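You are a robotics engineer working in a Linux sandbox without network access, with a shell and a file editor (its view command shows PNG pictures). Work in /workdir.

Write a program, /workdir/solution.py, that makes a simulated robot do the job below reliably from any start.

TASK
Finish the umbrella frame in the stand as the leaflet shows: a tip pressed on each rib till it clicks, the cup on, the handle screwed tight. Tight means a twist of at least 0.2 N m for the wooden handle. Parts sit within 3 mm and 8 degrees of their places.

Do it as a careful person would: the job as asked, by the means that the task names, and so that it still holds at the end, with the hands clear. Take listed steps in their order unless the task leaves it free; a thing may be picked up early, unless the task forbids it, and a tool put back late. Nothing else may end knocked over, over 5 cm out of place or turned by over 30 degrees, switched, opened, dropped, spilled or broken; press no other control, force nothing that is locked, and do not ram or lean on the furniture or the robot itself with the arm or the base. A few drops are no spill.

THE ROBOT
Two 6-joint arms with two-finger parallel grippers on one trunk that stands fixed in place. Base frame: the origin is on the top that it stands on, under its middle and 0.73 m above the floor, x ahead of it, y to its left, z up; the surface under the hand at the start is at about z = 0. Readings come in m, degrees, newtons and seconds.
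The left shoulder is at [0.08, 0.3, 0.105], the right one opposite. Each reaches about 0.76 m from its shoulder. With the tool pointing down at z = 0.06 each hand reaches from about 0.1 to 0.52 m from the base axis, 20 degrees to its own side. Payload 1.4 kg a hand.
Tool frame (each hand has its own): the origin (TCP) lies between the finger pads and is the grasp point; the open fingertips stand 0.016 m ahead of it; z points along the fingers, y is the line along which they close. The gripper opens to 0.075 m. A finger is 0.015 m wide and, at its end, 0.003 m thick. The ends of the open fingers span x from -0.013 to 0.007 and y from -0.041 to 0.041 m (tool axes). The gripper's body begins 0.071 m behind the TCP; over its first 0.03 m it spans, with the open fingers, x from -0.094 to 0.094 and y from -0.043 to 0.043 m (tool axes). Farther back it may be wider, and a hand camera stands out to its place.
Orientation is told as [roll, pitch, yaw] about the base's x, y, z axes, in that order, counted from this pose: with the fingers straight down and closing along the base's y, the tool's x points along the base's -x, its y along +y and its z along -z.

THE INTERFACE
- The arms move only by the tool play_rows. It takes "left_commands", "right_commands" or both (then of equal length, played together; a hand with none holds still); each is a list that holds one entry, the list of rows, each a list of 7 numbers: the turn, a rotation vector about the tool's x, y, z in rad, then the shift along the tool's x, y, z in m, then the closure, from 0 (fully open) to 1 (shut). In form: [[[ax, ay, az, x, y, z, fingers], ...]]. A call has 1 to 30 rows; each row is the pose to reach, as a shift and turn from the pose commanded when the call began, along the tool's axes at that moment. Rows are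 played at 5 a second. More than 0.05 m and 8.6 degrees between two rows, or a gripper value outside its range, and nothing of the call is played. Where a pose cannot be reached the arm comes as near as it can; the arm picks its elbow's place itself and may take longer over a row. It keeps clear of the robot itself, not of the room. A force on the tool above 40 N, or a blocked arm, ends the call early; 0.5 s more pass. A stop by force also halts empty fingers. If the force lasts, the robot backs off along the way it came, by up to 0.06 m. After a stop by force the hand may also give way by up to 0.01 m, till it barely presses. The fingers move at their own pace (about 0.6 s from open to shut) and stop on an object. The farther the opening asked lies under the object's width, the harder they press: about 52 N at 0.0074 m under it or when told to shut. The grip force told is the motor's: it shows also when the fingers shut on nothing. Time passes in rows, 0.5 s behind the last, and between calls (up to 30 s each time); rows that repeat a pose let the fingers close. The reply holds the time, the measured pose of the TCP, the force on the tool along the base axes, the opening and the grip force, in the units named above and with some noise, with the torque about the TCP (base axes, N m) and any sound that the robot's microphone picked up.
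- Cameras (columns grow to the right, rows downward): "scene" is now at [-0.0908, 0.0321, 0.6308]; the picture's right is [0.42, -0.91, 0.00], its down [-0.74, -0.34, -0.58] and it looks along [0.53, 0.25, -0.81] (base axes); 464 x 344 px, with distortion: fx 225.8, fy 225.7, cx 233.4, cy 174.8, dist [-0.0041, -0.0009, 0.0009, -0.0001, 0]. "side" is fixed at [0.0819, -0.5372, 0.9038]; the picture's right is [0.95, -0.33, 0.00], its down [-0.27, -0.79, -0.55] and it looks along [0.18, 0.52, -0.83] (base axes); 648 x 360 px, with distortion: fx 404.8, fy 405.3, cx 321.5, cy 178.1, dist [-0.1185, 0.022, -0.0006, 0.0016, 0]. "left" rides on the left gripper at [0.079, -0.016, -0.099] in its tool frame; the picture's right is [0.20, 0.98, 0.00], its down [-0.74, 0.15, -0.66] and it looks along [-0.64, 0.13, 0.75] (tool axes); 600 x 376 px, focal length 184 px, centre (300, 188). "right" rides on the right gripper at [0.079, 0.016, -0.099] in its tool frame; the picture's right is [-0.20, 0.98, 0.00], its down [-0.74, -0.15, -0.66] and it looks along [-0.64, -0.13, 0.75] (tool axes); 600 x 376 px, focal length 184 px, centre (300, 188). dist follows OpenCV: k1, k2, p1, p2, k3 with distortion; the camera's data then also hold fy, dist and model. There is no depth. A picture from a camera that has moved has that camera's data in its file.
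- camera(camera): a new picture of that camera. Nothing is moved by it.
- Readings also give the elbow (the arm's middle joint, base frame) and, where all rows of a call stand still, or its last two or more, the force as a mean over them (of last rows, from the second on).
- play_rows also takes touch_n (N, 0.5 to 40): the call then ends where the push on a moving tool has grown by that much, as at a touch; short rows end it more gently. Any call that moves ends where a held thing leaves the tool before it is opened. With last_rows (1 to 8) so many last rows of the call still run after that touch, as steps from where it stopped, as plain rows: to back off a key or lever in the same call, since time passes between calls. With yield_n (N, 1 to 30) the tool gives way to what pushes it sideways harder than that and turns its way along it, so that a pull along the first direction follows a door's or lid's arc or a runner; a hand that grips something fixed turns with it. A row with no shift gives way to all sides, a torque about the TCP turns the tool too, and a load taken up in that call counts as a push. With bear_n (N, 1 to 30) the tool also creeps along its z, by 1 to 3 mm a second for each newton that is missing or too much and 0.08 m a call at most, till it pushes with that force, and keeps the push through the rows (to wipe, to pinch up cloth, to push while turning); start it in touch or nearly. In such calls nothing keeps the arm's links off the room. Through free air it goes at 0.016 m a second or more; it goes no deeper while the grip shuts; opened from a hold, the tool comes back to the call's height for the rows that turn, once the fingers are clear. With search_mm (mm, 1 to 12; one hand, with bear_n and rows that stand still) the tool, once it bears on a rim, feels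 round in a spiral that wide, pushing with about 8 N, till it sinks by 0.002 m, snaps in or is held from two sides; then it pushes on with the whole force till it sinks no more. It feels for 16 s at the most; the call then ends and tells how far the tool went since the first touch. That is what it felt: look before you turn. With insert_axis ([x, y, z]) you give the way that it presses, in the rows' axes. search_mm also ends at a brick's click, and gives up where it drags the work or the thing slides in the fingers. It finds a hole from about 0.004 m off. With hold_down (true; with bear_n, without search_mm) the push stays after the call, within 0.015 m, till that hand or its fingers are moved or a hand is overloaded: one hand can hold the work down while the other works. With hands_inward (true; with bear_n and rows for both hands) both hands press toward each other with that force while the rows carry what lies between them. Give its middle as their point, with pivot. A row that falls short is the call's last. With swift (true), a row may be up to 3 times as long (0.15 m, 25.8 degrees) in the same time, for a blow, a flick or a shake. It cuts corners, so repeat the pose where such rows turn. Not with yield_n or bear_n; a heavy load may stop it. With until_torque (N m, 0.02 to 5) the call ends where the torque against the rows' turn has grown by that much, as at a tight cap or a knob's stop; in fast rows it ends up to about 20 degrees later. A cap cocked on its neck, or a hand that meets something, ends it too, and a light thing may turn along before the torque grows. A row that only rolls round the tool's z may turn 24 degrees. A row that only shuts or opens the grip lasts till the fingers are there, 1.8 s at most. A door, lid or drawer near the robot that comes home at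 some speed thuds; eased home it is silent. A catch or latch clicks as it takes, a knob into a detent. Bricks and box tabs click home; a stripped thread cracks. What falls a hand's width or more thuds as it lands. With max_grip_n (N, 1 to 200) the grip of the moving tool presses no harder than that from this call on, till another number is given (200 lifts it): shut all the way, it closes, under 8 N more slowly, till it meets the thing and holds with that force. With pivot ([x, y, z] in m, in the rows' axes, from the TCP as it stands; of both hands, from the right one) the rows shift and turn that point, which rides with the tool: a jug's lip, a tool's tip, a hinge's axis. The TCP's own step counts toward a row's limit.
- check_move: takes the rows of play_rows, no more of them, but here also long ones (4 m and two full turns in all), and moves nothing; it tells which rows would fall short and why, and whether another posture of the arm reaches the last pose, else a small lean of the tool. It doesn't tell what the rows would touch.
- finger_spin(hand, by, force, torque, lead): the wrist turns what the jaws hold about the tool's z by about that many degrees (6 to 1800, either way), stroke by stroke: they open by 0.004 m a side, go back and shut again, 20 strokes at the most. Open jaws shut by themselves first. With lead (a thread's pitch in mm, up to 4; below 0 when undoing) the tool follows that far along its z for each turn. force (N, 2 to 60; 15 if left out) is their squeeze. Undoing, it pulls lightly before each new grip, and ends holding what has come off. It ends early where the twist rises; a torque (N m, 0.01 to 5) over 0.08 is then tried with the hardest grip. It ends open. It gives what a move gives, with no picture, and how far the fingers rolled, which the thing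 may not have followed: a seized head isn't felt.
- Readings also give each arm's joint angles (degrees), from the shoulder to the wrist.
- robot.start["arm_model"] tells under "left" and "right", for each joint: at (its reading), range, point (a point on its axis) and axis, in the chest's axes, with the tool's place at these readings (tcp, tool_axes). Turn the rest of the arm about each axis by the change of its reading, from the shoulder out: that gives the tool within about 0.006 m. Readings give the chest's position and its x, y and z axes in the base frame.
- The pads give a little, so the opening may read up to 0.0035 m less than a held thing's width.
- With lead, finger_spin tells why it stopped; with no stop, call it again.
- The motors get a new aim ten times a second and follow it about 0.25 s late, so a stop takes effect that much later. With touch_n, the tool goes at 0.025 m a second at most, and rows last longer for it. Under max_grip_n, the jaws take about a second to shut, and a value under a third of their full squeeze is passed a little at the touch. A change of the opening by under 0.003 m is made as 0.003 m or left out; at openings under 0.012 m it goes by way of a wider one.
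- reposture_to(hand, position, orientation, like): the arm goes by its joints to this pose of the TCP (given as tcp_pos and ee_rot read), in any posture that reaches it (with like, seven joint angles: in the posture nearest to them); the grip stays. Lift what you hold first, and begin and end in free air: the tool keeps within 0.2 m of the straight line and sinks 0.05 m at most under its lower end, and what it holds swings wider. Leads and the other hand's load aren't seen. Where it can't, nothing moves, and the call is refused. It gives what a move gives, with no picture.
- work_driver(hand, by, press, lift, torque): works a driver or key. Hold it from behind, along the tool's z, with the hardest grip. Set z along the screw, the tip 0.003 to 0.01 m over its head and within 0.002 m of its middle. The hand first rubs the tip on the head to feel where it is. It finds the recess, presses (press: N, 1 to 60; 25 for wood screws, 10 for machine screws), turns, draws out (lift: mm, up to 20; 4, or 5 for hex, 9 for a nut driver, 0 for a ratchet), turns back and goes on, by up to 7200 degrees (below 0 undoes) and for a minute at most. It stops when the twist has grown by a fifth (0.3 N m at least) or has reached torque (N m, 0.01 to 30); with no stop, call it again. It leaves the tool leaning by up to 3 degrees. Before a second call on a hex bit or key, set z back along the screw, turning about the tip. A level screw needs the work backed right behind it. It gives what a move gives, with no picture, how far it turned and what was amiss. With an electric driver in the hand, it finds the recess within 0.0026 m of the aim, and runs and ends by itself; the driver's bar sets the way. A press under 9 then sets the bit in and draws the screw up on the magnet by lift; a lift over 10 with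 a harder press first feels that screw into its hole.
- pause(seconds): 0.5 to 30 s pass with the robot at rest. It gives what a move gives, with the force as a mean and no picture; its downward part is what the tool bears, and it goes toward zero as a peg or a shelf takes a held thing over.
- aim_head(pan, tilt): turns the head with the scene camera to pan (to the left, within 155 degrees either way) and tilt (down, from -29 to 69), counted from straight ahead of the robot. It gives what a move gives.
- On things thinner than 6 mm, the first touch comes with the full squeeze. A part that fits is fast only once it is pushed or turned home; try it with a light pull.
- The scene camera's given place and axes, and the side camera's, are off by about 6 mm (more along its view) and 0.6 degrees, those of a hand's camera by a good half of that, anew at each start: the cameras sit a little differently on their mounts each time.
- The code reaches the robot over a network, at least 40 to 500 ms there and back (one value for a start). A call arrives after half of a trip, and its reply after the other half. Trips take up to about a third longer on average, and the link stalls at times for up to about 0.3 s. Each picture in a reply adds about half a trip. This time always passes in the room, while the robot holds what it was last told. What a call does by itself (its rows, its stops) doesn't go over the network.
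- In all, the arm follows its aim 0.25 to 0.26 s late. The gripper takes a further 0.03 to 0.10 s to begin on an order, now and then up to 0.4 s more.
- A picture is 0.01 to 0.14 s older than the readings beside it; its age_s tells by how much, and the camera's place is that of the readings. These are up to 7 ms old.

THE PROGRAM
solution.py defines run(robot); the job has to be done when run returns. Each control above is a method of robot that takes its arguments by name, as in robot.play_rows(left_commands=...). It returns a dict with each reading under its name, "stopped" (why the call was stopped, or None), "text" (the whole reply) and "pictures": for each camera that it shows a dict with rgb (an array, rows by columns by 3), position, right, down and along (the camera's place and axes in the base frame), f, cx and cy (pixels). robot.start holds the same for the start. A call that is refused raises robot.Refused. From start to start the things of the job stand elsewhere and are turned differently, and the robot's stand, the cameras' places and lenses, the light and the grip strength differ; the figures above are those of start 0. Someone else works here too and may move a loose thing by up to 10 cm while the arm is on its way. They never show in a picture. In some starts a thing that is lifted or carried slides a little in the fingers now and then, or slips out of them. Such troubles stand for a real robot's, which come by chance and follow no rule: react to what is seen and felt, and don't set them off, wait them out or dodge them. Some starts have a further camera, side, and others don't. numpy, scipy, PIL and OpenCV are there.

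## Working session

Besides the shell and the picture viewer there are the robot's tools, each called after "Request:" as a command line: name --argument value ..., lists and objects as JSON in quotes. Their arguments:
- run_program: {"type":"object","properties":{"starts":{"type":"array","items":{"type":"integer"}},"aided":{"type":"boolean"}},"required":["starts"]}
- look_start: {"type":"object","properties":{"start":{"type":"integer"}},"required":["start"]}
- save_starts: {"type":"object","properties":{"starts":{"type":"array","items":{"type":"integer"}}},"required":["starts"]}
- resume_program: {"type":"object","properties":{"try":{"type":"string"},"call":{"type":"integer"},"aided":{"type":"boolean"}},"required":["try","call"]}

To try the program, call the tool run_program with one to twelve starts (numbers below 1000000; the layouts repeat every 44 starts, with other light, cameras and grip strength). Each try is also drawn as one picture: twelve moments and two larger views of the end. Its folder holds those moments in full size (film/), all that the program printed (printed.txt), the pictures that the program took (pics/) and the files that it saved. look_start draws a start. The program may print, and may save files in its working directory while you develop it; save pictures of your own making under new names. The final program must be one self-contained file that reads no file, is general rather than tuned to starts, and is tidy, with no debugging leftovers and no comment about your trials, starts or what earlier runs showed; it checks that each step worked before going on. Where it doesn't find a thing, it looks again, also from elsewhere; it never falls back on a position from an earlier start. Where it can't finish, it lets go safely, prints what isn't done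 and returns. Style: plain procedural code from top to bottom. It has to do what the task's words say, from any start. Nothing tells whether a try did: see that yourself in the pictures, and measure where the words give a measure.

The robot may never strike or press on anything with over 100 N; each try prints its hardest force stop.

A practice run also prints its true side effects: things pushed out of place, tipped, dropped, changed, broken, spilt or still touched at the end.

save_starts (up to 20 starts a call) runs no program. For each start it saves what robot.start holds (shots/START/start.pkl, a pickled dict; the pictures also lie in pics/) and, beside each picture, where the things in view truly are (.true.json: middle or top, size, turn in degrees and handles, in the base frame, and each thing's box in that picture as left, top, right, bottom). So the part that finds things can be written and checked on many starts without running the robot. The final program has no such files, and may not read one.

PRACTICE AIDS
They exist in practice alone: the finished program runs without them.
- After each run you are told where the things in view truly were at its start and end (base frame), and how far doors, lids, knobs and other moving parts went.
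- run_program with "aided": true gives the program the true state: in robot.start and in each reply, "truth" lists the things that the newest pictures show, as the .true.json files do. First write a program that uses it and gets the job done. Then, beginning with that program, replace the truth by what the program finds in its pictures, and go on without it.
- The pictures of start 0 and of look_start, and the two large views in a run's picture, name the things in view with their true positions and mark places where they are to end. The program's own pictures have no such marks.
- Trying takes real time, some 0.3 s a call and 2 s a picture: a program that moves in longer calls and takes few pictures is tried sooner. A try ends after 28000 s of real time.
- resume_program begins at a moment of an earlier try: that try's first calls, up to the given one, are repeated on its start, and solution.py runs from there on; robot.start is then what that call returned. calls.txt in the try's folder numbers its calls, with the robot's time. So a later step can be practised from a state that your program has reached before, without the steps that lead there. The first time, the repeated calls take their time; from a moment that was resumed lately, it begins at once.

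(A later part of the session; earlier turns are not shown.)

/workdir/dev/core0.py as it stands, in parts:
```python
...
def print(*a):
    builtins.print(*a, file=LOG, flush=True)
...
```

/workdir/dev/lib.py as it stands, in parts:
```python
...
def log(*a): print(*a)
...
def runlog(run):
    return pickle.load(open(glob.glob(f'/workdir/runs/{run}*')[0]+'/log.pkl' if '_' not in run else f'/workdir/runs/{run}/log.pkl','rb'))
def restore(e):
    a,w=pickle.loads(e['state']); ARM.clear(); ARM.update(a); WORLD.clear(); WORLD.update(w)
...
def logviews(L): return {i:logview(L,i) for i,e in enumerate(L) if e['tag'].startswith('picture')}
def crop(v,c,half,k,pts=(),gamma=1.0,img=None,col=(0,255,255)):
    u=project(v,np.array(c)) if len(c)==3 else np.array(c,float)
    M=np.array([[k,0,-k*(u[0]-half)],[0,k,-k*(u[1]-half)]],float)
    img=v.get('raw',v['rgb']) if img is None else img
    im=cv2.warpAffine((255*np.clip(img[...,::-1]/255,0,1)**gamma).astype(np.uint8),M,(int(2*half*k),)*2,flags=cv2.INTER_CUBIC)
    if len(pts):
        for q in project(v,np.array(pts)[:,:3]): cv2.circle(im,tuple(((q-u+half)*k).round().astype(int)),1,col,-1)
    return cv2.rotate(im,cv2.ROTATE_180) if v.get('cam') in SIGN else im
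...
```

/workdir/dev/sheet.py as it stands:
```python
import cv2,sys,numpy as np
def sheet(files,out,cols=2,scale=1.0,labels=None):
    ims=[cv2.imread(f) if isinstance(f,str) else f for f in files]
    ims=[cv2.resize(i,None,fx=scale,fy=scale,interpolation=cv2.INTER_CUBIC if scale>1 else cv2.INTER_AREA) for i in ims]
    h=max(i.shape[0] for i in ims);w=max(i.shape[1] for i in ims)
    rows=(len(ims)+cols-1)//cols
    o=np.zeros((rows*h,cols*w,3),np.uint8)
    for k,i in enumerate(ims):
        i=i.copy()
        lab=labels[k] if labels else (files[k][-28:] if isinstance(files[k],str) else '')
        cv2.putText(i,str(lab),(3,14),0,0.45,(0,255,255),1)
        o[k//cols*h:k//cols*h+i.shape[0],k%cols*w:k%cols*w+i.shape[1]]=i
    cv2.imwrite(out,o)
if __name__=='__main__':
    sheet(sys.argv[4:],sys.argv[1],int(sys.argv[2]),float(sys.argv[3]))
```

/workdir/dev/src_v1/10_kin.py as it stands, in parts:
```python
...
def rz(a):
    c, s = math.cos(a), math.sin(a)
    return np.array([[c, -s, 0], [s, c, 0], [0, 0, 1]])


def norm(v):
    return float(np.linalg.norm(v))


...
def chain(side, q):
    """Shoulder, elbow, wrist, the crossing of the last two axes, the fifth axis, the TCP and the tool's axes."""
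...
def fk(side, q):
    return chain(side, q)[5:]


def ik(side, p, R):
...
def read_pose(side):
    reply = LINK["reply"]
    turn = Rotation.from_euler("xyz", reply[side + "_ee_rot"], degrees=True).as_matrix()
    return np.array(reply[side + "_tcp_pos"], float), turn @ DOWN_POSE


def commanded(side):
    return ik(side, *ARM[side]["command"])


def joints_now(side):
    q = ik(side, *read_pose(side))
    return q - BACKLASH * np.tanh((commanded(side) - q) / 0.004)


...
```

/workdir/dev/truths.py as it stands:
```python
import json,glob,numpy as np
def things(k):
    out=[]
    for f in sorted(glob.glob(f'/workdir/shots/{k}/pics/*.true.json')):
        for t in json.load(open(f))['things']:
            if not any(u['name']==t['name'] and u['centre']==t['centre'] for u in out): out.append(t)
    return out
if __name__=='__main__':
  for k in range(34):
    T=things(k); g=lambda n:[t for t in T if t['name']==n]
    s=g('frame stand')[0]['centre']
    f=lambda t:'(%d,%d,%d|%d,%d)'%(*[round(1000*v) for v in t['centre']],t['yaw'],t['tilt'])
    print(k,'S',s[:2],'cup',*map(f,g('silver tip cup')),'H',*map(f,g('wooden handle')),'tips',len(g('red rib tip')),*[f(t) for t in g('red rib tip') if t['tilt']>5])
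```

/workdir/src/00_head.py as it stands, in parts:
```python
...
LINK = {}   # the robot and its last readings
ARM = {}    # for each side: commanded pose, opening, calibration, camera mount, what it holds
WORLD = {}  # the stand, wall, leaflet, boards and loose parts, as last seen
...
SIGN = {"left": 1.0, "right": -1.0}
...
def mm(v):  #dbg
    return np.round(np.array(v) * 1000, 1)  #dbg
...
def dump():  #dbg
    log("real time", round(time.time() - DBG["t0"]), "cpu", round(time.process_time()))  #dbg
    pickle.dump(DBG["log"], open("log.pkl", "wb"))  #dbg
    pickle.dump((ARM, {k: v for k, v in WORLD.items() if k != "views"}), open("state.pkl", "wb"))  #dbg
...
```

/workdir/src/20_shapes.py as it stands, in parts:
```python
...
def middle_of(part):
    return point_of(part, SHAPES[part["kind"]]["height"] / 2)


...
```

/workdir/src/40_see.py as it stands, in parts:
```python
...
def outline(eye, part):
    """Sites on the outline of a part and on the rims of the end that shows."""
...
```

```bash
cd /workdir; for s in 4 6; do W=190 dev/lg 024 $s | sed 's/array//g; s/  */ /g'; done
```

```text
[46 51s] recentre [12.9 -5.1 0. ] [340.7 -30.8 0. ]
[48 52s] PICK cup [ 250. -192. 8.] yaw 0 tilt 0 score 0.55 fit 0.00 err [-1.7 1.6 0. ] 0 left merit 1.01 direct 1.01 skew 0 lean 40 open 51.0 
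[55 75s] PICK cup [ 258. -192. 8.] yaw 161 tilt 8 score 0.68 fit 0.23 err [ 3.5 -3.9 0.3] 0 left merit 1.10 direct 0.52 skew 0 lean 28 open 51.0 here
[57 80s] settle [1. 0.5 2. ] [ 0.7 1.4 0.6 -0.8 1.1 0.6]
[58 82s] settle [ 0.4 -0.1 4.3] [ 0.6 1.6 0.9 -1.1 1. 0.6]
[59 85s] settle [ 0.5 -0.2 2.1] [ 0.7 1.6 0.8 -1. 1.1 0.6]
[60 87s] come down True [-0. -0.9 10.2] [-1.8, 0.4, 8.7]
[62 89s] between cup [ 259. -191. 10.] yaw -176 tilt 7 score 0.68 fit 0.23 err [ 4.5 -2.8 2. ] 0 [0.27] miss [-5.8 -2.2 -7. ]
[65 94s] settle [ 0.6 -1.6 1.4] [ 0.7 1.4 1.2 -1. 1.2 0.7]
[66 97s] settle [-0.1 0.8 -1.5] [ 0.6 1.4 0.7 -0.8 0.9 0.5]
[67 99s] come down True [-1.1 -0.4 7.8] [-2.1, -0.3, 8.5]
[69 101s] between cup [ 253. -190. 11.] yaw 134 tilt 0 score 0.68 fit 0.23 err [-1.9 -2. 3.4] 0 [0.48] miss [-8.1 1.4 -2.3]
[72 105s] settle [-0.7 0.8 -4.6] [ 0.7 0.8 1.1 -1.3 1.2 0.5]
[73 108s] settle [-0.6 1.8 -7.1] [ 0.7 0.5 0.6 -0.9 1.3 0.7]
[74 111s] settle [-0.6 1.2 -5.1] [ 0.7 0.3 0.7 -1. 1.4 0.8]
[75 112s] come down True [-0.7 0.4 2.7] [0.2, -1.0, 4.9]
[77 114s] between cup [ 252. -189. 10.] yaw 55 tilt 0 score 0.68 fit 0.23 err [-3. -0.8 2.3] 0 [0.46] miss [-1.4 -0.4 -0.7]
[80 119s] hover left stud 1.12 yaw 312 lean 37 [51. 14. 65. 62. 92. 5.]
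[82 122s] watch right [0.77, 0.65, 0.64] 23
[86 126s] held [-2.4 -1. 7. ] [ 0.0169 -0.0247 0.9996] [0.48 0.24] in tool [3. 0.6 9.3] 37 | true [ 0.7 -0.2 1. ] 2
[87 129s] settle [ 0.7 -0.7 -7.5] [ 0.6 -2.1 1.5 -1.8 1.2 0.8]
[88 132s] settle [ 1.3 0.7 -2.9] [ 0.8 -1.9 1.3 -1.6 1.2 0.7]
[89 134s] settle [ 0.7 0.2 -2.9] [ 0.7 -2.1 1.4 -1.7 0.9 0.7]
[90 137s] settle [ 1.1 -0. -0.5] [ 0.8 -2.2 1.6 -1.8 1. 0.8]
[92 137s] held [ 1. -0.4 -11.6] [-0.0479 0.0313 0.9984] [0.5 0.39] in tool [3.3 0.1 9.2] 33 | true [-0.4 -0.1 1.3] 4
[93 138s] down [ 0.4 -0.3 194.8] [3.2, -3.0, 2.3] [(([ 0., 0., 202.]), -135.0, 4)]
[94 140s] down [ 0.1 0.2 190.2] [2.6, -2.7, 1.8] [(([ 0., 0., 197.]), -135.0, 4)]
[95 141s] down [ 0.1 -0.1 187.3] [3.7, -2.2, 2.6] [(([ 0., 0., 195.]), -135.0, 4)]
[96 142s] down [ 0.2 -0.1 183.8] [3.5, -2.6, 2.5] [(([ 0., 0., 191.]), -135.0, 4)]
[97 143s] down [ 0.1 -0.1 179.5] [3.4, -2.9, 3.1] [(([ 0., 0., 187.]), -135.0, 5)]
[98 144s] down [ 0. -0.3 179.4] [2.7, -2.1, 3.7] [(([ 0., 0., 187.]), -135.0, 5)]
[99 146s] down [ 0.1 -0.5 179.3] [2.7, -1.7, 3.1] [(([ 0., 0., 187.]), -134.0, 5)]
[100 147s] down [ 0.1 -0.7 179.1] [2.0, -0.9, 5.1] [(([ 0., 0., 187.]), -134.0, 6)]
[102 147s] held [ 0.8 -0.6 -30.2] [-0.0714 0.0573 0.9958] [0.45 0.35] in tool [2.6 0.8 8.9] 33 | true [ 0.3 -0.1 0.7] 6
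[106 152s] sits right cup stud [ 0. -0.1 3.9] [0.37] | true [0. 0. 0.9] 0
[107 152s] sits left cup stud [0.1 0.1 3.7] [0.35] | true [0.2 0. 0.7] 0
[107 152s] === MOUNT cup True
[107 152s] PICK handle [ 370. -191. 28.] yaw -18 tilt 90 score 0.53 fit 0.00 err [ 2.9 -1.4 0.6] 87 right merit 0.57 direct 0.57 skew 0 lean 85 open 43.0 
[113 157s] PICK handle [ 364. -190. 25.] yaw -16 tilt 82 score 0.65 fit 0.30 err [-2.7 0. -1.6] 87 right merit 0.77 direct 0.77 skew 0 lean 78 open 43.0 here
[115 168s] settle [ 0.7 -1.2 0.1] [ 0.7 1.1 0.8 -0.7 0.9 0.8]
[116 170s] settle [-0.2 -1. 0.3] [ 0.8 1.3 0.5 -0.6 1. 0.9]
[117 173s] settle [ 0.4 0.2 -0.4] [ 0.6 0.8 1. -1. 0.8 0.8]
[118 175s] come down True [ 1.1 0.5 -0.1] [1.9, -0.5, 5.3]
[120 176s] between handle [ 364. -190. 26.] yaw -15 tilt 83 score 0.65 fit 0.30 err [-2.4 -0.1 -1.2] 87 [0.29] miss [-0.5 0.5 0.1]
[123 180s] hover right stud 1.1 yaw 48 lean 79 [ 39. -26. 124. 3. 81. 5.]
[127 190s] watch left [0.83, 0.83, 0.83] 58
[131 195s] held [-4.9 -5.2 13.4] [0.0608 0.0427 0.9972] [0.53 0.66] in tool [0.8 0.4 4.9] 82 | true [-0. 0.1 1.3] 4
[133 199s] settle [ 1. -1.3 -3.5] [ 0.7 0.7 0.8 -1.3 0.8 0.8]
[134 202s] settle [ 0.1 0.3 -2.7] [ 0.5 0.6 0.9 -1.4 0.6 0.7]
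[135 204s] settle [-0.7 -0.3 -2.2] [ 0.4 0.8 0.6 -1.3 0.6 0.7]
[136 207s] settle [ 0.6 -0.4 0.4] [ 0.8 0.6 0.9 -1.4 1.1 0.7]
[138 207s] held [ 0.4 -0.4 4.1] [0.004 0.0021 1. ] [0.54 0.6 ] in tool [1.1 0.4 5.1] 83 | true [-0.5 -0.3 1.1] 0
[139 209s] down [ -0.1 -0.4 208.9] [1.2, -0.7, 1.6] [(([ 0., -1., 239.]), -144.0, 0)]
[140 210s] down [ -0. -0.5 204.9] [-0.1, -0.6, 1.5] [(([ 0., -1., 235.]), -144.0, 0)]
[141 211s] down [ 0.2 0.2 201.4] [0.0, -0.7, 1.8] [(([ 1., 0., 232.]), -144.0, 0)]
[142 213s] down [ 0.6 0.4 199.7] [-3.6, -4.4, 3.2] [(([ 1., 0., 230.]), -144.0, 0)]
[143 214s] down [ 1.2 1.2 199.5] [-2.7, -3.9, 3.9] [(([ 1., 0., 230.]), -144.0, 0)]
[144 215s] down [ 1.6 1.9 199.7] [-2.9, -3.4, 4.5] [(([ 0., 1., 230.]), -144.0, 0)]
[146 215s] held [ 0.1 -0.4 -10.2] [ 0.0061 -0.0012 1. ] [0.54 0.64] in tool [ 1.2 -0.2 3.4] 84 | true [ 0.3 -1.5 0.8] 0
[146 215s] === MOUNT handle True
[146 215s] real time 219 cpu 28
[46 63s] recentre [ 6.2 -3.1 0. ] [389.7 -29.5 0. ]
[48 64s] PICK cup [ 425. -172. 8.] yaw 0 tilt 0 score 0.48 fit 0.00 err [-0.7 1.3 0. ] 0 right merit 1.01 direct 1.01 skew 0 lean 40 open 51.0 
[54 83s] PICK cup [ 422. -172. 8.] yaw -84 tilt 1 score 0.63 fit 0.24 err [-3.9 1.1 0. ] 0 right merit 1.01 direct 1.01 skew 0 lean 40 open 51.0 here
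[56 89s] settle [-0.5 -0.9 0.4] [ 0.6 1.4 0.4 -0.4 0.8 0.4]
[57 92s] settle [ 1.3 -0.2 2. ] [ 0.6 1.3 0.9 -0.9 0.9 1. ]
[58 94s] settle [-2.8 0. -2. ] [ 0.4 1.4 0.1 -0.5 0.6 0.5]
[59 97s] come down True [-1. 0.6 0.3] [-0.1, -1.8, 7.6]
[61 98s] between cup [ 424. -173. 8.] yaw -157 tilt 0 score 0.63 fit 0.24 err [-1.9 0.4 -0.1] 0 [0.21] miss [-1. 3. 0.7]
[64 104s] hover right stud 1.12 yaw 36 lean 41 [39. 9. 74. 56. 92. 6.]
[66 108s] watch left [0.81, 0.68, 0.67] 20
[70 113s] held [-4.3 4.5 8.5] [ 0.0387 -0.0021 0.9992] [0.5 0.24] in tool [ 1.2 -1.9 8.9] 42 | true [-0. -0.5 0.5] 2
[71 117s] settle [1.6 2.6 0.3] [ 0.3 -0.9 0.8 -0.1 0.8 0.9]
[72 120s] settle [ 0.2 -2.1 -1.1] [ 0.5 -1. 1.1 -1.1 0.5 0.7]
[73 122s] settle [-0.1 -1.6 -1.2] [ 0.6 -1. 1.1 -1.3 0.8 1. ]
[74 125s] settle [ 0.1 -1.3 -1.4] [ 0.7 -1. 0.8 -1.1 0.7 0.9]
[76 125s] held [ -0.6 -0.4 -12.7] [-0.0285 -0.0017 0.9996] [0.49 0.35] in tool [ 1.5 -0.5 9. ] 40 | true [ 0.2 -0.4 1.3] 2
[77 128s] settle [-0.7 -0.2 -1.8] [ 0.6 -1.2 0.9 -1.4 0.9 0.8]
[78 131s] settle [-0.2 -0.6 -3.1] [ 0.6 -1.2 0.6 -1.2 0.7 0.8]
[79 134s] settle [-0.4 1.4 -1. ] [ 0.4 -1.3 0.8 -1.1 0.5 0.5]
[80 136s] settle [-0. -0.5 0. ] [ 0.6 -1.4 1.1 -1.6 0.8 0.9]
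[82 136s] held [ 0.7 -0.1 -11.1] [0.0002 0.0003 1. ] [0.53 0.25] in tool [ 0.8 -0.6 9.6] 40 | true [ 0.7 -0.1 0.9] 0
[83 139s] down [ 1. 0.3 193.4] [2.7, 2.5, 2.5] [(([ 0., 0., 201.]), 3.0, 0)]
[84 140s] down [ 1.3 0.7 188.8] [1.9, 1.7, 1.8] [(([ 0., 1., 196.]), 3.0, 0)]
[85 142s] down [ 0.6 0.7 184.3] [2.7, 2.6, 2.4] [(([ 0., 0., 191.]), 3.0, 0)]
[86 143s] down [ 0.8 0.9 180.9] [2.1, 2.3, 1.6] [(([ 0., 0., 188.]), 3.0, 0)]
[87 144s] down [ 1.2 0.9 179. ] [3.5, 2.5, 2.1] [(([ 0., 1., 186.]), 3.0, 1)]
[88 146s] down [ 1.2 1.2 179. ] [2.9, 1.8, 3.1] [(([ 0., 1., 186.]), 3.0, 1)]
[89 147s] down [ 1.4 1.4 178.9] [1.0, 0.5, 4.1] [(([ 0., 1., 186.]), 3.0, 2)]
[90 148s] down [ 1.6 1.4 178.8] [1.7, 1.1, 5.4] [(([ 0., 1., 186.]), 3.0, 2)]
[92 148s] held [ 0.7 0.5 -30.8] [-0.0183 -0.0186 0.9997] [0.48 0.46] in tool [ 1.5 -0.9 8.4] 40 | true [ 0.6 -0.7 1.2] 2
[96 154s] sits left cup stud [0.4 0.2 3.7] [0.45] | true [0.4 0.1 0.7] 0
[97 154s] sits right cup stud [-0.2 0. 4.3] [0.39] | true [-0. 0.1 1.3] 0
[97 154s] === MOUNT cup True
[97 154s] PICK handle [ 285. -247. 16.] yaw -90 tilt 90 score 0.76 fit 0.00 err [ 1.3 -3.3 0.9] 87 right merit 1.10 direct 1.10 skew 0 lean 85 open 43.0 
[103 163s] PICK handle [ 280. -245. 13.] yaw -79 tilt 81 score 0.72 fit 0.32 err [-3.3 -1.9 -1.6] 87 right merit 1.10 direct 1.10 skew 0 lean 76 open 43.0 here
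[105 171s] settle [-1.3 -1.1 -1.8] [ 0.8 1. 0.5 -0.7 0.8 0.8]
[106 174s] settle [-0.2 -0.6 0.3] [ 0.7 1. 0.7 -1. 0.7 0.7]
[107 176s] come down False [ 0.2 0.1 -0. ] [0.6, 0.4, 1.9]
[108 176s] between handle [ 282. -245. 13.] yaw -81 tilt 83 score 0.72 fit 0.32 err [-2. -1.5 -1.9] 87 [0.25] miss [ 0. -0.8 -0.9]
[111 181s] hover right stud 1.11 yaw 36 lean 79 [ 41. -17. 120. -1. 95. 3.]
[115 186s] held [-10.3 -13.4 -0.1] [0.1089 0.068 0.9917] [0.58 0.54] in tool [ 0.7 -0.4 4.9] 83 | true [0. 0.7 0.7] 7
[117 191s] settle [ 0.7 -5.7 -3.3] [ 0.7 1.2 1.2 -2.7 -0.2 1.2]
[118 194s] settle [ 0.4 -4. -2.2] [ 0.5 1.3 0.8 -2.4 -0.9 1.4]
[119 197s] settle [ 0.9 2.8 -1.2] [ 0.7 0.6 1.1 -1.7 0.5 0.9]
[120 200s] settle [-1.9 1.6 -1.2] [ 0.6 1. 0.5 -1.4 0.9 0.8]
[122 200s] held [-13.4 -6.5 4.8] [0.2202 0.1546 0.9631] [0.41 0.61] in tool [ 0.7 -0.5 3.2] 98 | true [-0.6 -0.8 0.6] 16
[124 205s] settle [-0.2 1.8 0.1] [ 0.4 0.6 0.8 -1.2 0.5 0.8]
[125 208s] settle [ 0.5 0. -1. ] [ 0.6 0.6 0.7 -1.3 0.7 0.9]
[126 211s] settle [-0.6 1. 2.6] [ 0.3 0.8 1.1 -1.5 0.4 1. ]
[127 214s] settle [ 0.7 0.3 -2.8] [ 0.6 0.4 0.7 -1.1 0.7 0.9]
[129 214s] held [0.8 1. 1.7] [-0.056 -0.0149 0.9983] [0.34 0.29] in tool [-0. 1. 1.3] 95 | true [-1.9 -0.5 1.6] 1
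[130 218s] settle [ 0.3 -0.5 4.5] [ 0.6 0.7 0.9 -0.6 0.8 0.9]
[131 220s] settle [-1.5 0.9 -2.6] [ 0.2 0.7 0.6 -1.2 0.2 1. ]
[132 223s] settle [-1.3 2.4 -0. ] [-0. 0.6 0.9 -1.2 0.4 0.9]
[133 226s] settle [ 0.3 -0.2 -0.1] [ 0.2 0.6 1. -1.5 0.5 0.9]
[135 226s] held [-0.7 -0.3 3.8] [0.0783 0.0251 0.9966] [0.45 0.64] in tool [0.4 0.2 4. ] 99 | true [-0.2 0.4 1.7] 4
[137 231s] settle [ 1.2 -2.3 0.3] [ 0.8 0.8 0.9 -1.5 1. 1. ]
[138 234s] settle [-0.6 0.2 -1.2] [ 0.3 0.7 0.7 -1.4 0.4 0.9]
[139 236s] settle [-0.9 1.3 0.2] [-0. 0.8 1. -1.7 0.1 0.9]
[140 239s] settle [ 0.3 -0.5 -0.5] [ 0.3 0.7 0.8 -1.5 0.4 1. ]
[143 239s] held [ 0.3 -1. 4.4] [-0.0009 0.0016 1. ] [0.46 0.44] in tool [-0.4 -0.2 3.9] 99 | true [0.3 0. 2.4] 0
[144 244s] settle [-1.2 1.4 -1.7] [-0.1 0.6 0.6 -1.3 0.2 0.9]
[145 247s] settle [ 1.5 -1.2 1.5] [ 0.6 0.7 1. -1.6 0.9 0.9]
[146 249s] settle [ 0.4 0.1 -0.4] [ 0.3 0.6 0.9 -1.5 0.3 0.7]
[147 252s] settle [-0.7 0.9 0.4] [ 0. 0.6 0.9 -1.4 0.2 0.8]
[150 252s] held [-0.1 1.2 4.7] [-0.0051 -0.0025 1. ] [0.42 0.37] in tool [-0.7 -0.3 4.3] 99 | true [-0.3 1.1 2.7] 1
[151 257s] settle [-0.9 1.1 0.2] [-0.1 0.6 0.9 -1.4 0.2 1. ]
[152 259s] settle [ 0.2 -1.8 1.3] [ 0.3 0.9 0.8 -1.4 0.3 0.8]
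[153 262s] settle [ 0.7 -0.8 -0.2] [ 0.4 0.7 0.7 -1.1 0.5 0.9]
[154 265s] settle [-0.2 0.6 -1.3] [ 0.2 0.6 0.8 -1.4 0.3 0.6]
[156 265s] held [-0.8 0.2 1.3] [ 0.0135 -0.0026 0.9999] [0.47 0.63] in tool [ 0.6 -0.7 3.8] 100 | true [-0.4 0.1 1.3] 0
[157 268s] down [ -1.3 -0.4 208.9] [0.1, -0.2, 1.9] [(([ -1., 0., 239.]), -149.0, 0)]
[158 269s] down [ -1.3 0.2 202.6] [1.6, 0.5, 1.9] [(([ -1., 0., 232.]), -149.0, 0)]
[159 271s] down [ -1. 0.3 199.9] [1.4, -0.5, 1.7] [(([ 0., 0., 230.]), -149.0, 0)]
[160 272s] down [ -0.5 0.7 199.6] [1.2, -0.8, 1.5] [(([ 0., 0., 230.]), -150.0, 0)]
[161 273s] down [ 0.3 1. 199.5] [0.2, -2.3, 2.4] [(([ 0., 0., 230.]), -150.0, 0)]
[162 275s] down [ 0.1 1.5 199.3] [-0.1, -0.9, 2.0] [(([ 0., 0., 230.]), -150.0, 0)]
[164 275s] held [ -0.1 -0.4 -10.1] [0.0051 0.0063 1. ] [0.37 0.53] in tool [-0. -1.5 4. ] 101 | true [ 0. -0.2 0.9] 0
[164 275s] === MOUNT handle True
[164 275s] real time 281 cpu 26
```

View /workdir/runs/024_start4/film.png

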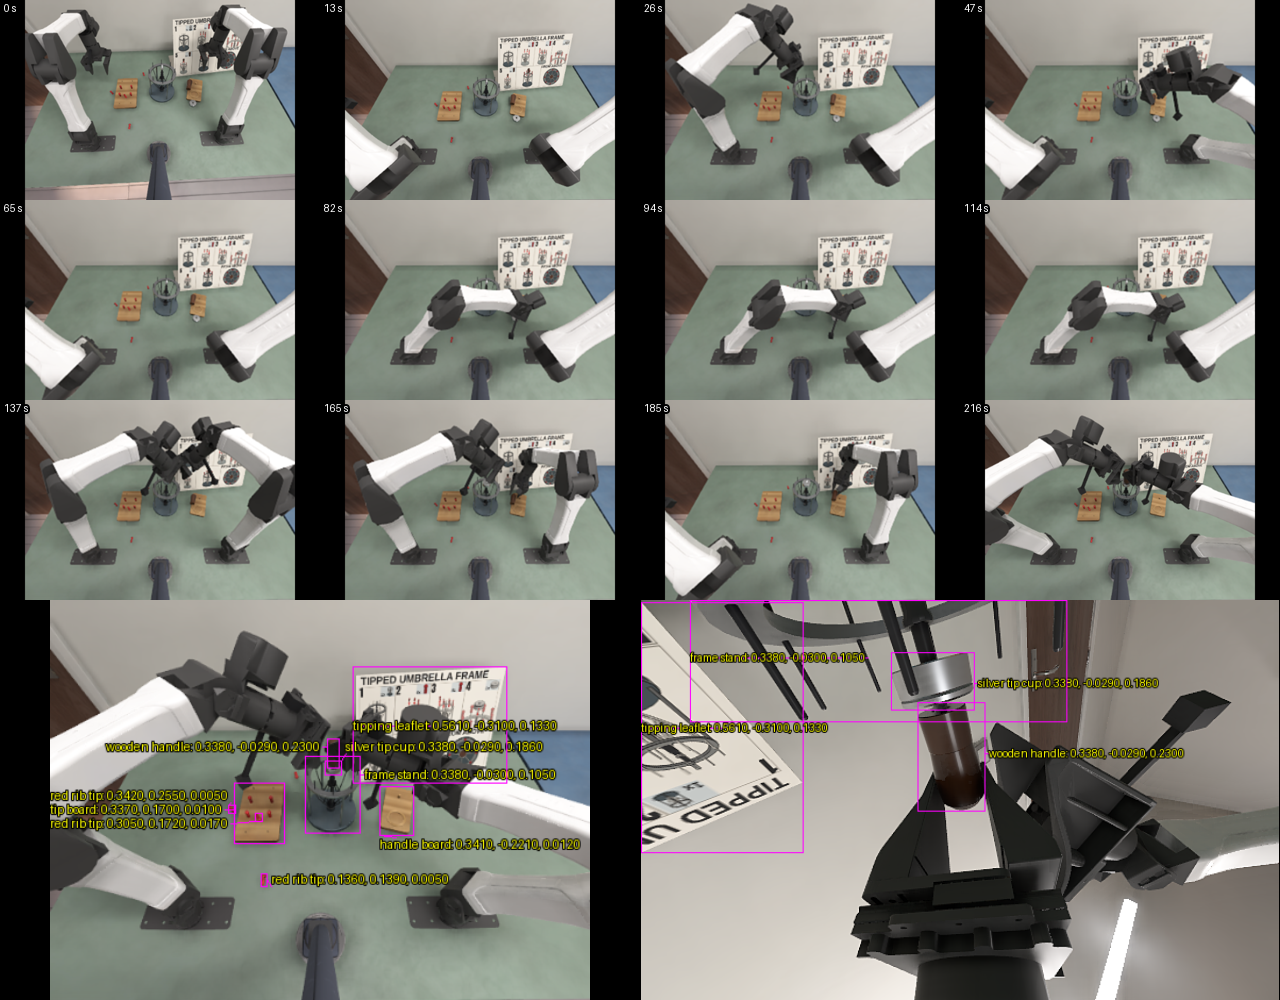

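```bash
cd /workdir; for r in 024_start4 024_start6 022_start6; do grep -A8 " hover " runs/$r/log.txt | grep -E "hover|locate" | cut -c1-120; done | sed 's/  */ /g' | head -24
cat > dev/w3.py <<'E'
exec(open('/workdir/dev/lib.py').read())
import re as _re
np.set_printoptions(precision=2,suppress=True,linewidth=200,floatmode='fixed',sign=' ')
for run in ('024_start4','024_start6'):
  L=runlog(run)
  for l in open(f'/workdir/runs/{run}/log.txt'):
    m=_re.match(r'\[(\d+) .*hover (\w+) .*\[(.*)\]',l)
    if m:
        i=int(m.group(1)); side=m.group(2); goal=np.radians([float(x) for x in m.group(3).split()])
        j=i+1
        while not (L[j]['tag']=='move' and norm(np.array(L[j][side+'_tcp_pos'])-fk(side,goal)[0])<0.04): j+=1
        restore(L[j]); LINK['reply']=L[j]
        qm=ik(side,*read_pose(side))
        print(run,j,side,'lag',np.degrees(commanded(side)-qm),'miss',np.degrees(qm-goal).round(0),mm(fk(side,qm)[0]-fk(side,goal)[0]))
E
python3 dev/w3.py
```

```text
[80 119s] hover left stud 1.12 yaw 312 lean 37 [51. 14. 65. 62. 92. 5.]
[85 126s] locate left 0.42 [-0.2 0.3 -0.3] [ 0.1 -0.1 -0. ]
[86 126s] locate right 0.33 [ 1. -1.9 1. ] [ 0.3 0. -0.3]
[123 180s] hover right stud 1.1 yaw 48 lean 79 [ 39. -26. 124. 3. 81. 5.]
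[130 195s] locate right 0.28 [-1.1 0.5 -1.3] [-0.3 0.1 0.2]
[131 195s] locate left 0.42 [-0.4 0. -0.4] [ 0.3 -0.1 -0.2]
[64 104s] hover right stud 1.12 yaw 36 lean 41 [39. 9. 74. 56. 92. 6.]
[69 113s] locate right 0.43 [ 0.9 -1.4 -0.3] [-0. 0. -0.1]
[70 113s] locate left 0.45 [1.2 1.8 0.9] [0. 0.1 0.2]
[111 181s] hover right stud 1.11 yaw 36 lean 79 [ 41. -17. 120. -1. 95. 3.]
[114 186s] locate right 0.38 [-0.1 -0.6 -2. ] [-0.7 -0. -0. ]
[115 186s] locate left 0.43 [1.5 1.1 0.7] [-0.1 0.1 0.1]
[121 200s] locate right 0.4 [-1.1 -1. -1.5] [-0. -0.1 0.7]
[64 96s] hover left 4 1.12 yaw 312 lean 83 [ 51. -17. 135. -19. 93. 0.]
[69 107s] locate left 0.48 [ 0.1 1. -1.5] [ 0.6 -0.1 -0.5]
[70 107s] locate right 0.45 [ 1.5 -2. -0.2] [ 0.1 -0.2 -0.3]
[74 114s] locate left 0.42 [ 0.4 0.3 -0.7] [ 0.4 -0.2 -0.4]
[100 153s] hover left 3 1.1 yaw 312 lean 81 [ 40. -21. 136. -13. 82. 3.]
[105 161s] locate left 0.39 [-0.1 0.7 0.2] [ 0.3 -0.2 -0.3]
[106 161s] locate right 0.43 [ 1.2 -1.7 -0.6] [-0.1 -0. -0.1]
[149 229s] hover right 5 1.1 yaw 36 lean 71 [ 43. -30. 132. 8. 99. -2.]
[154 240s] locate right 0.46 [-0.1 -0.4 -1. ] [-0.4 -0.1 0.5]
[155 240s] locate left 0.46 [ 0.9 0.2 -0.5] [-0.1 -0.3 0.2]
024_start4 82 left lag [-0.71 -1.40 -0.11  2.05 -1.22 -1.14] miss [ 1.00  1.00  1.00 -1.00  1.00 -0.00] [-0.80 -3.70 -8.30]
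024_start4 127 right lag [ 0.50 -0.61  0.78  0.52 -1.00 -0.65] miss [ 0.00  0.00  1.00  1.00 -0.00 -0.00] [ -2.40   0.70 -10.20]
024_start6 66 right lag [-0.30 -1.22  0.16  1.25  0.65  1.11] miss [ 1.00  1.00  1.00 -0.00 -0.00 -0.00] [ -6.10   6.70 -11.60]
024_start6 113 right lag [ 0.11 -0.43  0.24 -4.22 -0.82 -0.69] miss [-0.00 -1.00  1.00  4.00  1.00 -0.00] [ -3.70  -9.60 -13.90]
```

```bash
cd /workdir; cat > dev/w4.py <<'E'
exec(open('/workdir/dev/lib.py').read())
import re as _re
np.set_printoptions(precision=2,suppress=True,linewidth=200,floatmode='fixed',sign=' ')
rows=[]
for run in sys.argv[1:]:
  for d in sorted(glob.glob(f'/workdir/runs/{run}_*')):
    L=runlog(os.path.basename(d)); groups=[]
    for l in open(d+'/log.txt'):
        m=_re.match(r'\[(\d+) .*settle',l)
        if not m: continue
        i=int(m.group(1)); e=L[i]; restore(e); LINK['reply']=e
        a0,_=pickle.loads(L[i-1]['state'])
        side=[s for s in SIGN if norm(a0[s]['command'][0]-ARM[s]['command'][0])>1e-9 or norm(np.array(L[i-1].get(s+'_tcp_pos',e[s+'_tcp_pos']))-e[s+'_tcp_pos'])>0.0004]
        if len(side)!=1: continue
        side=side[0]; q=joints_now(side); lag=np.degrees(commanded(side)-q)
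        sh,el,wr,cr,_,tcp,R=chain(side,q); u=rz(-SIGN[side]*q[0])[:,0]
        g=cr+R@[0,0,0.07]
        lev=[(el-sh)@u,(wr-sh)@u,(g-sh)@u,(wr-el)@u,(g-el)@u,(g-wr)@u]
        if groups and groups[-1][0]==side and i-groups[-1][1]<4: groups[-1][1]=i; groups[-1][3].append(lag)
        else: groups.append([side,i,lev,[lag],ARM[side]['held'] and ARM[side]['held']['kind']])
    for side,i,lev,lags,held in groups:
        rows.append((os.path.basename(d),side,i,np.array(lev),np.median(lags,0),len(lags),held))
pickle.dump(rows,open('/workdir/dev/lags.pkl','wb'))
if len(rows)<30:
  for r in rows: print(*r)
print(len(rows))
E
python3 dev/w4.py 024
```

```text
024_start4 left 59 [ 0.17  0.42  0.49  0.25  0.32  0.07] [ 0.67  1.58  0.80 -0.98  1.06  0.62] 3 None
024_start4 left 66 [ 0.17  0.42  0.49  0.25  0.32  0.07] [ 0.66  1.41  0.96 -0.91  1.03  0.62] 2 None
024_start4 left 74 [ 0.17  0.42  0.49  0.25  0.31  0.07] [ 0.70  0.52  0.71 -1.05  1.31  0.67] 3 None
024_start4 left 90 [ 0.06  0.30  0.39  0.24  0.33  0.09] [ 0.76 -2.12  1.45 -1.76  1.08  0.77] 4 cup
024_start4 right 117 [ 0.11  0.35  0.35  0.24  0.24 -0.00] [ 0.73  1.08  0.76 -0.72  0.92  0.84] 3 None
024_start4 right 135 [-0.12  0.13  0.28  0.25  0.39  0.14] [ 0.45  0.66  0.74 -1.35  0.60  0.73] 2 handle
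024_start6 right 58 [ 0.10  0.34  0.35  0.23  0.25  0.01] [ 0.57  1.37  0.37 -0.48  0.75  0.52] 3 None
024_start6 right 80 [ 0.03  0.28  0.37  0.25  0.34  0.10] [ 0.62 -1.11  0.87 -1.19  0.75  0.82] 8 cup
024_start6 right 106 [-0.01  0.22  0.21  0.23  0.23 -0.01] [ 0.66  1.05  0.74 -0.96  0.67  0.72] 1 None
024_start6 right 120 [-0.08  0.17  0.31  0.25  0.39  0.14] [ 0.63  1.10  0.95 -2.05  0.15  1.06] 4 handle
024_start6 right 133 [-0.07  0.16  0.30  0.23  0.38  0.14] [ 0.38  0.64  0.83 -1.21  0.52  0.91] 8 handle
024_start6 right 140 [-0.07  0.16  0.30  0.23  0.38  0.14] [ 0.30  0.75  0.82 -1.48  0.43  0.92] 4 handle
024_start6 right 147 [-0.07  0.16  0.30  0.23  0.37  0.14] [ 0.15  0.61  0.90 -1.45  0.25  0.86] 4 handle
024_start6 right 154 [-0.07  0.16  0.30  0.23  0.38  0.14] [ 0.23  0.65  0.78 -1.41  0.30  0.87] 4 handle
14
```

```bash
cd /workdir; grep -E "^\[(5[0-9]|6[0-2]) " runs/024_start4/log.txt | cut -c1-150 | grep -v settle; cat > dev/w5.py <<'E'
exec(open('/workdir/dev/lib.py').read())
L=runlog('024_start4'); V=logviews(L)
ims=[]
for i in [k for k in V if 50<k<80]:
    v=V[i]; restore(L[min(i+1,len(L)-1)])
    c=[p for p in WORLD['parts'] if p['kind']=='cup'][0]
    ims.append(crop(v,middle_of(c),75,2.6,outline(v['p'],c)))
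    print(i)
cv2.imwrite('/workdir/dev/a.png',np.hstack(ims[:4]))
E
python3 dev/w5.py
```

```text
[55 75s]       refine cup [(0.68, [0.23]), (0.51, [0.1])]
[55 75s]    board moved [ 5.5 -3.5  0. ] -2
[55 75s] PICK cup [ 258. -192.    8.] yaw 161 tilt 8 score 0.68 fit 0.23 err [ 3.5 -3.9  0.3] 0 left merit 1.10 direct 0.52 skew 0 lean 28 open 51.0 h
[60 87s]       come down True [-0.  -0.9 10.2] [-1.8, 0.4, 8.7]
[62 89s]       between cup [ 259. -191.   10.] yaw -176 tilt 7 score 0.68 fit 0.23 err [ 4.5 -2.8  2. ] 0 [0.27] miss [-5.8 -2.2 -7. ]
52
55
62
69
77
```

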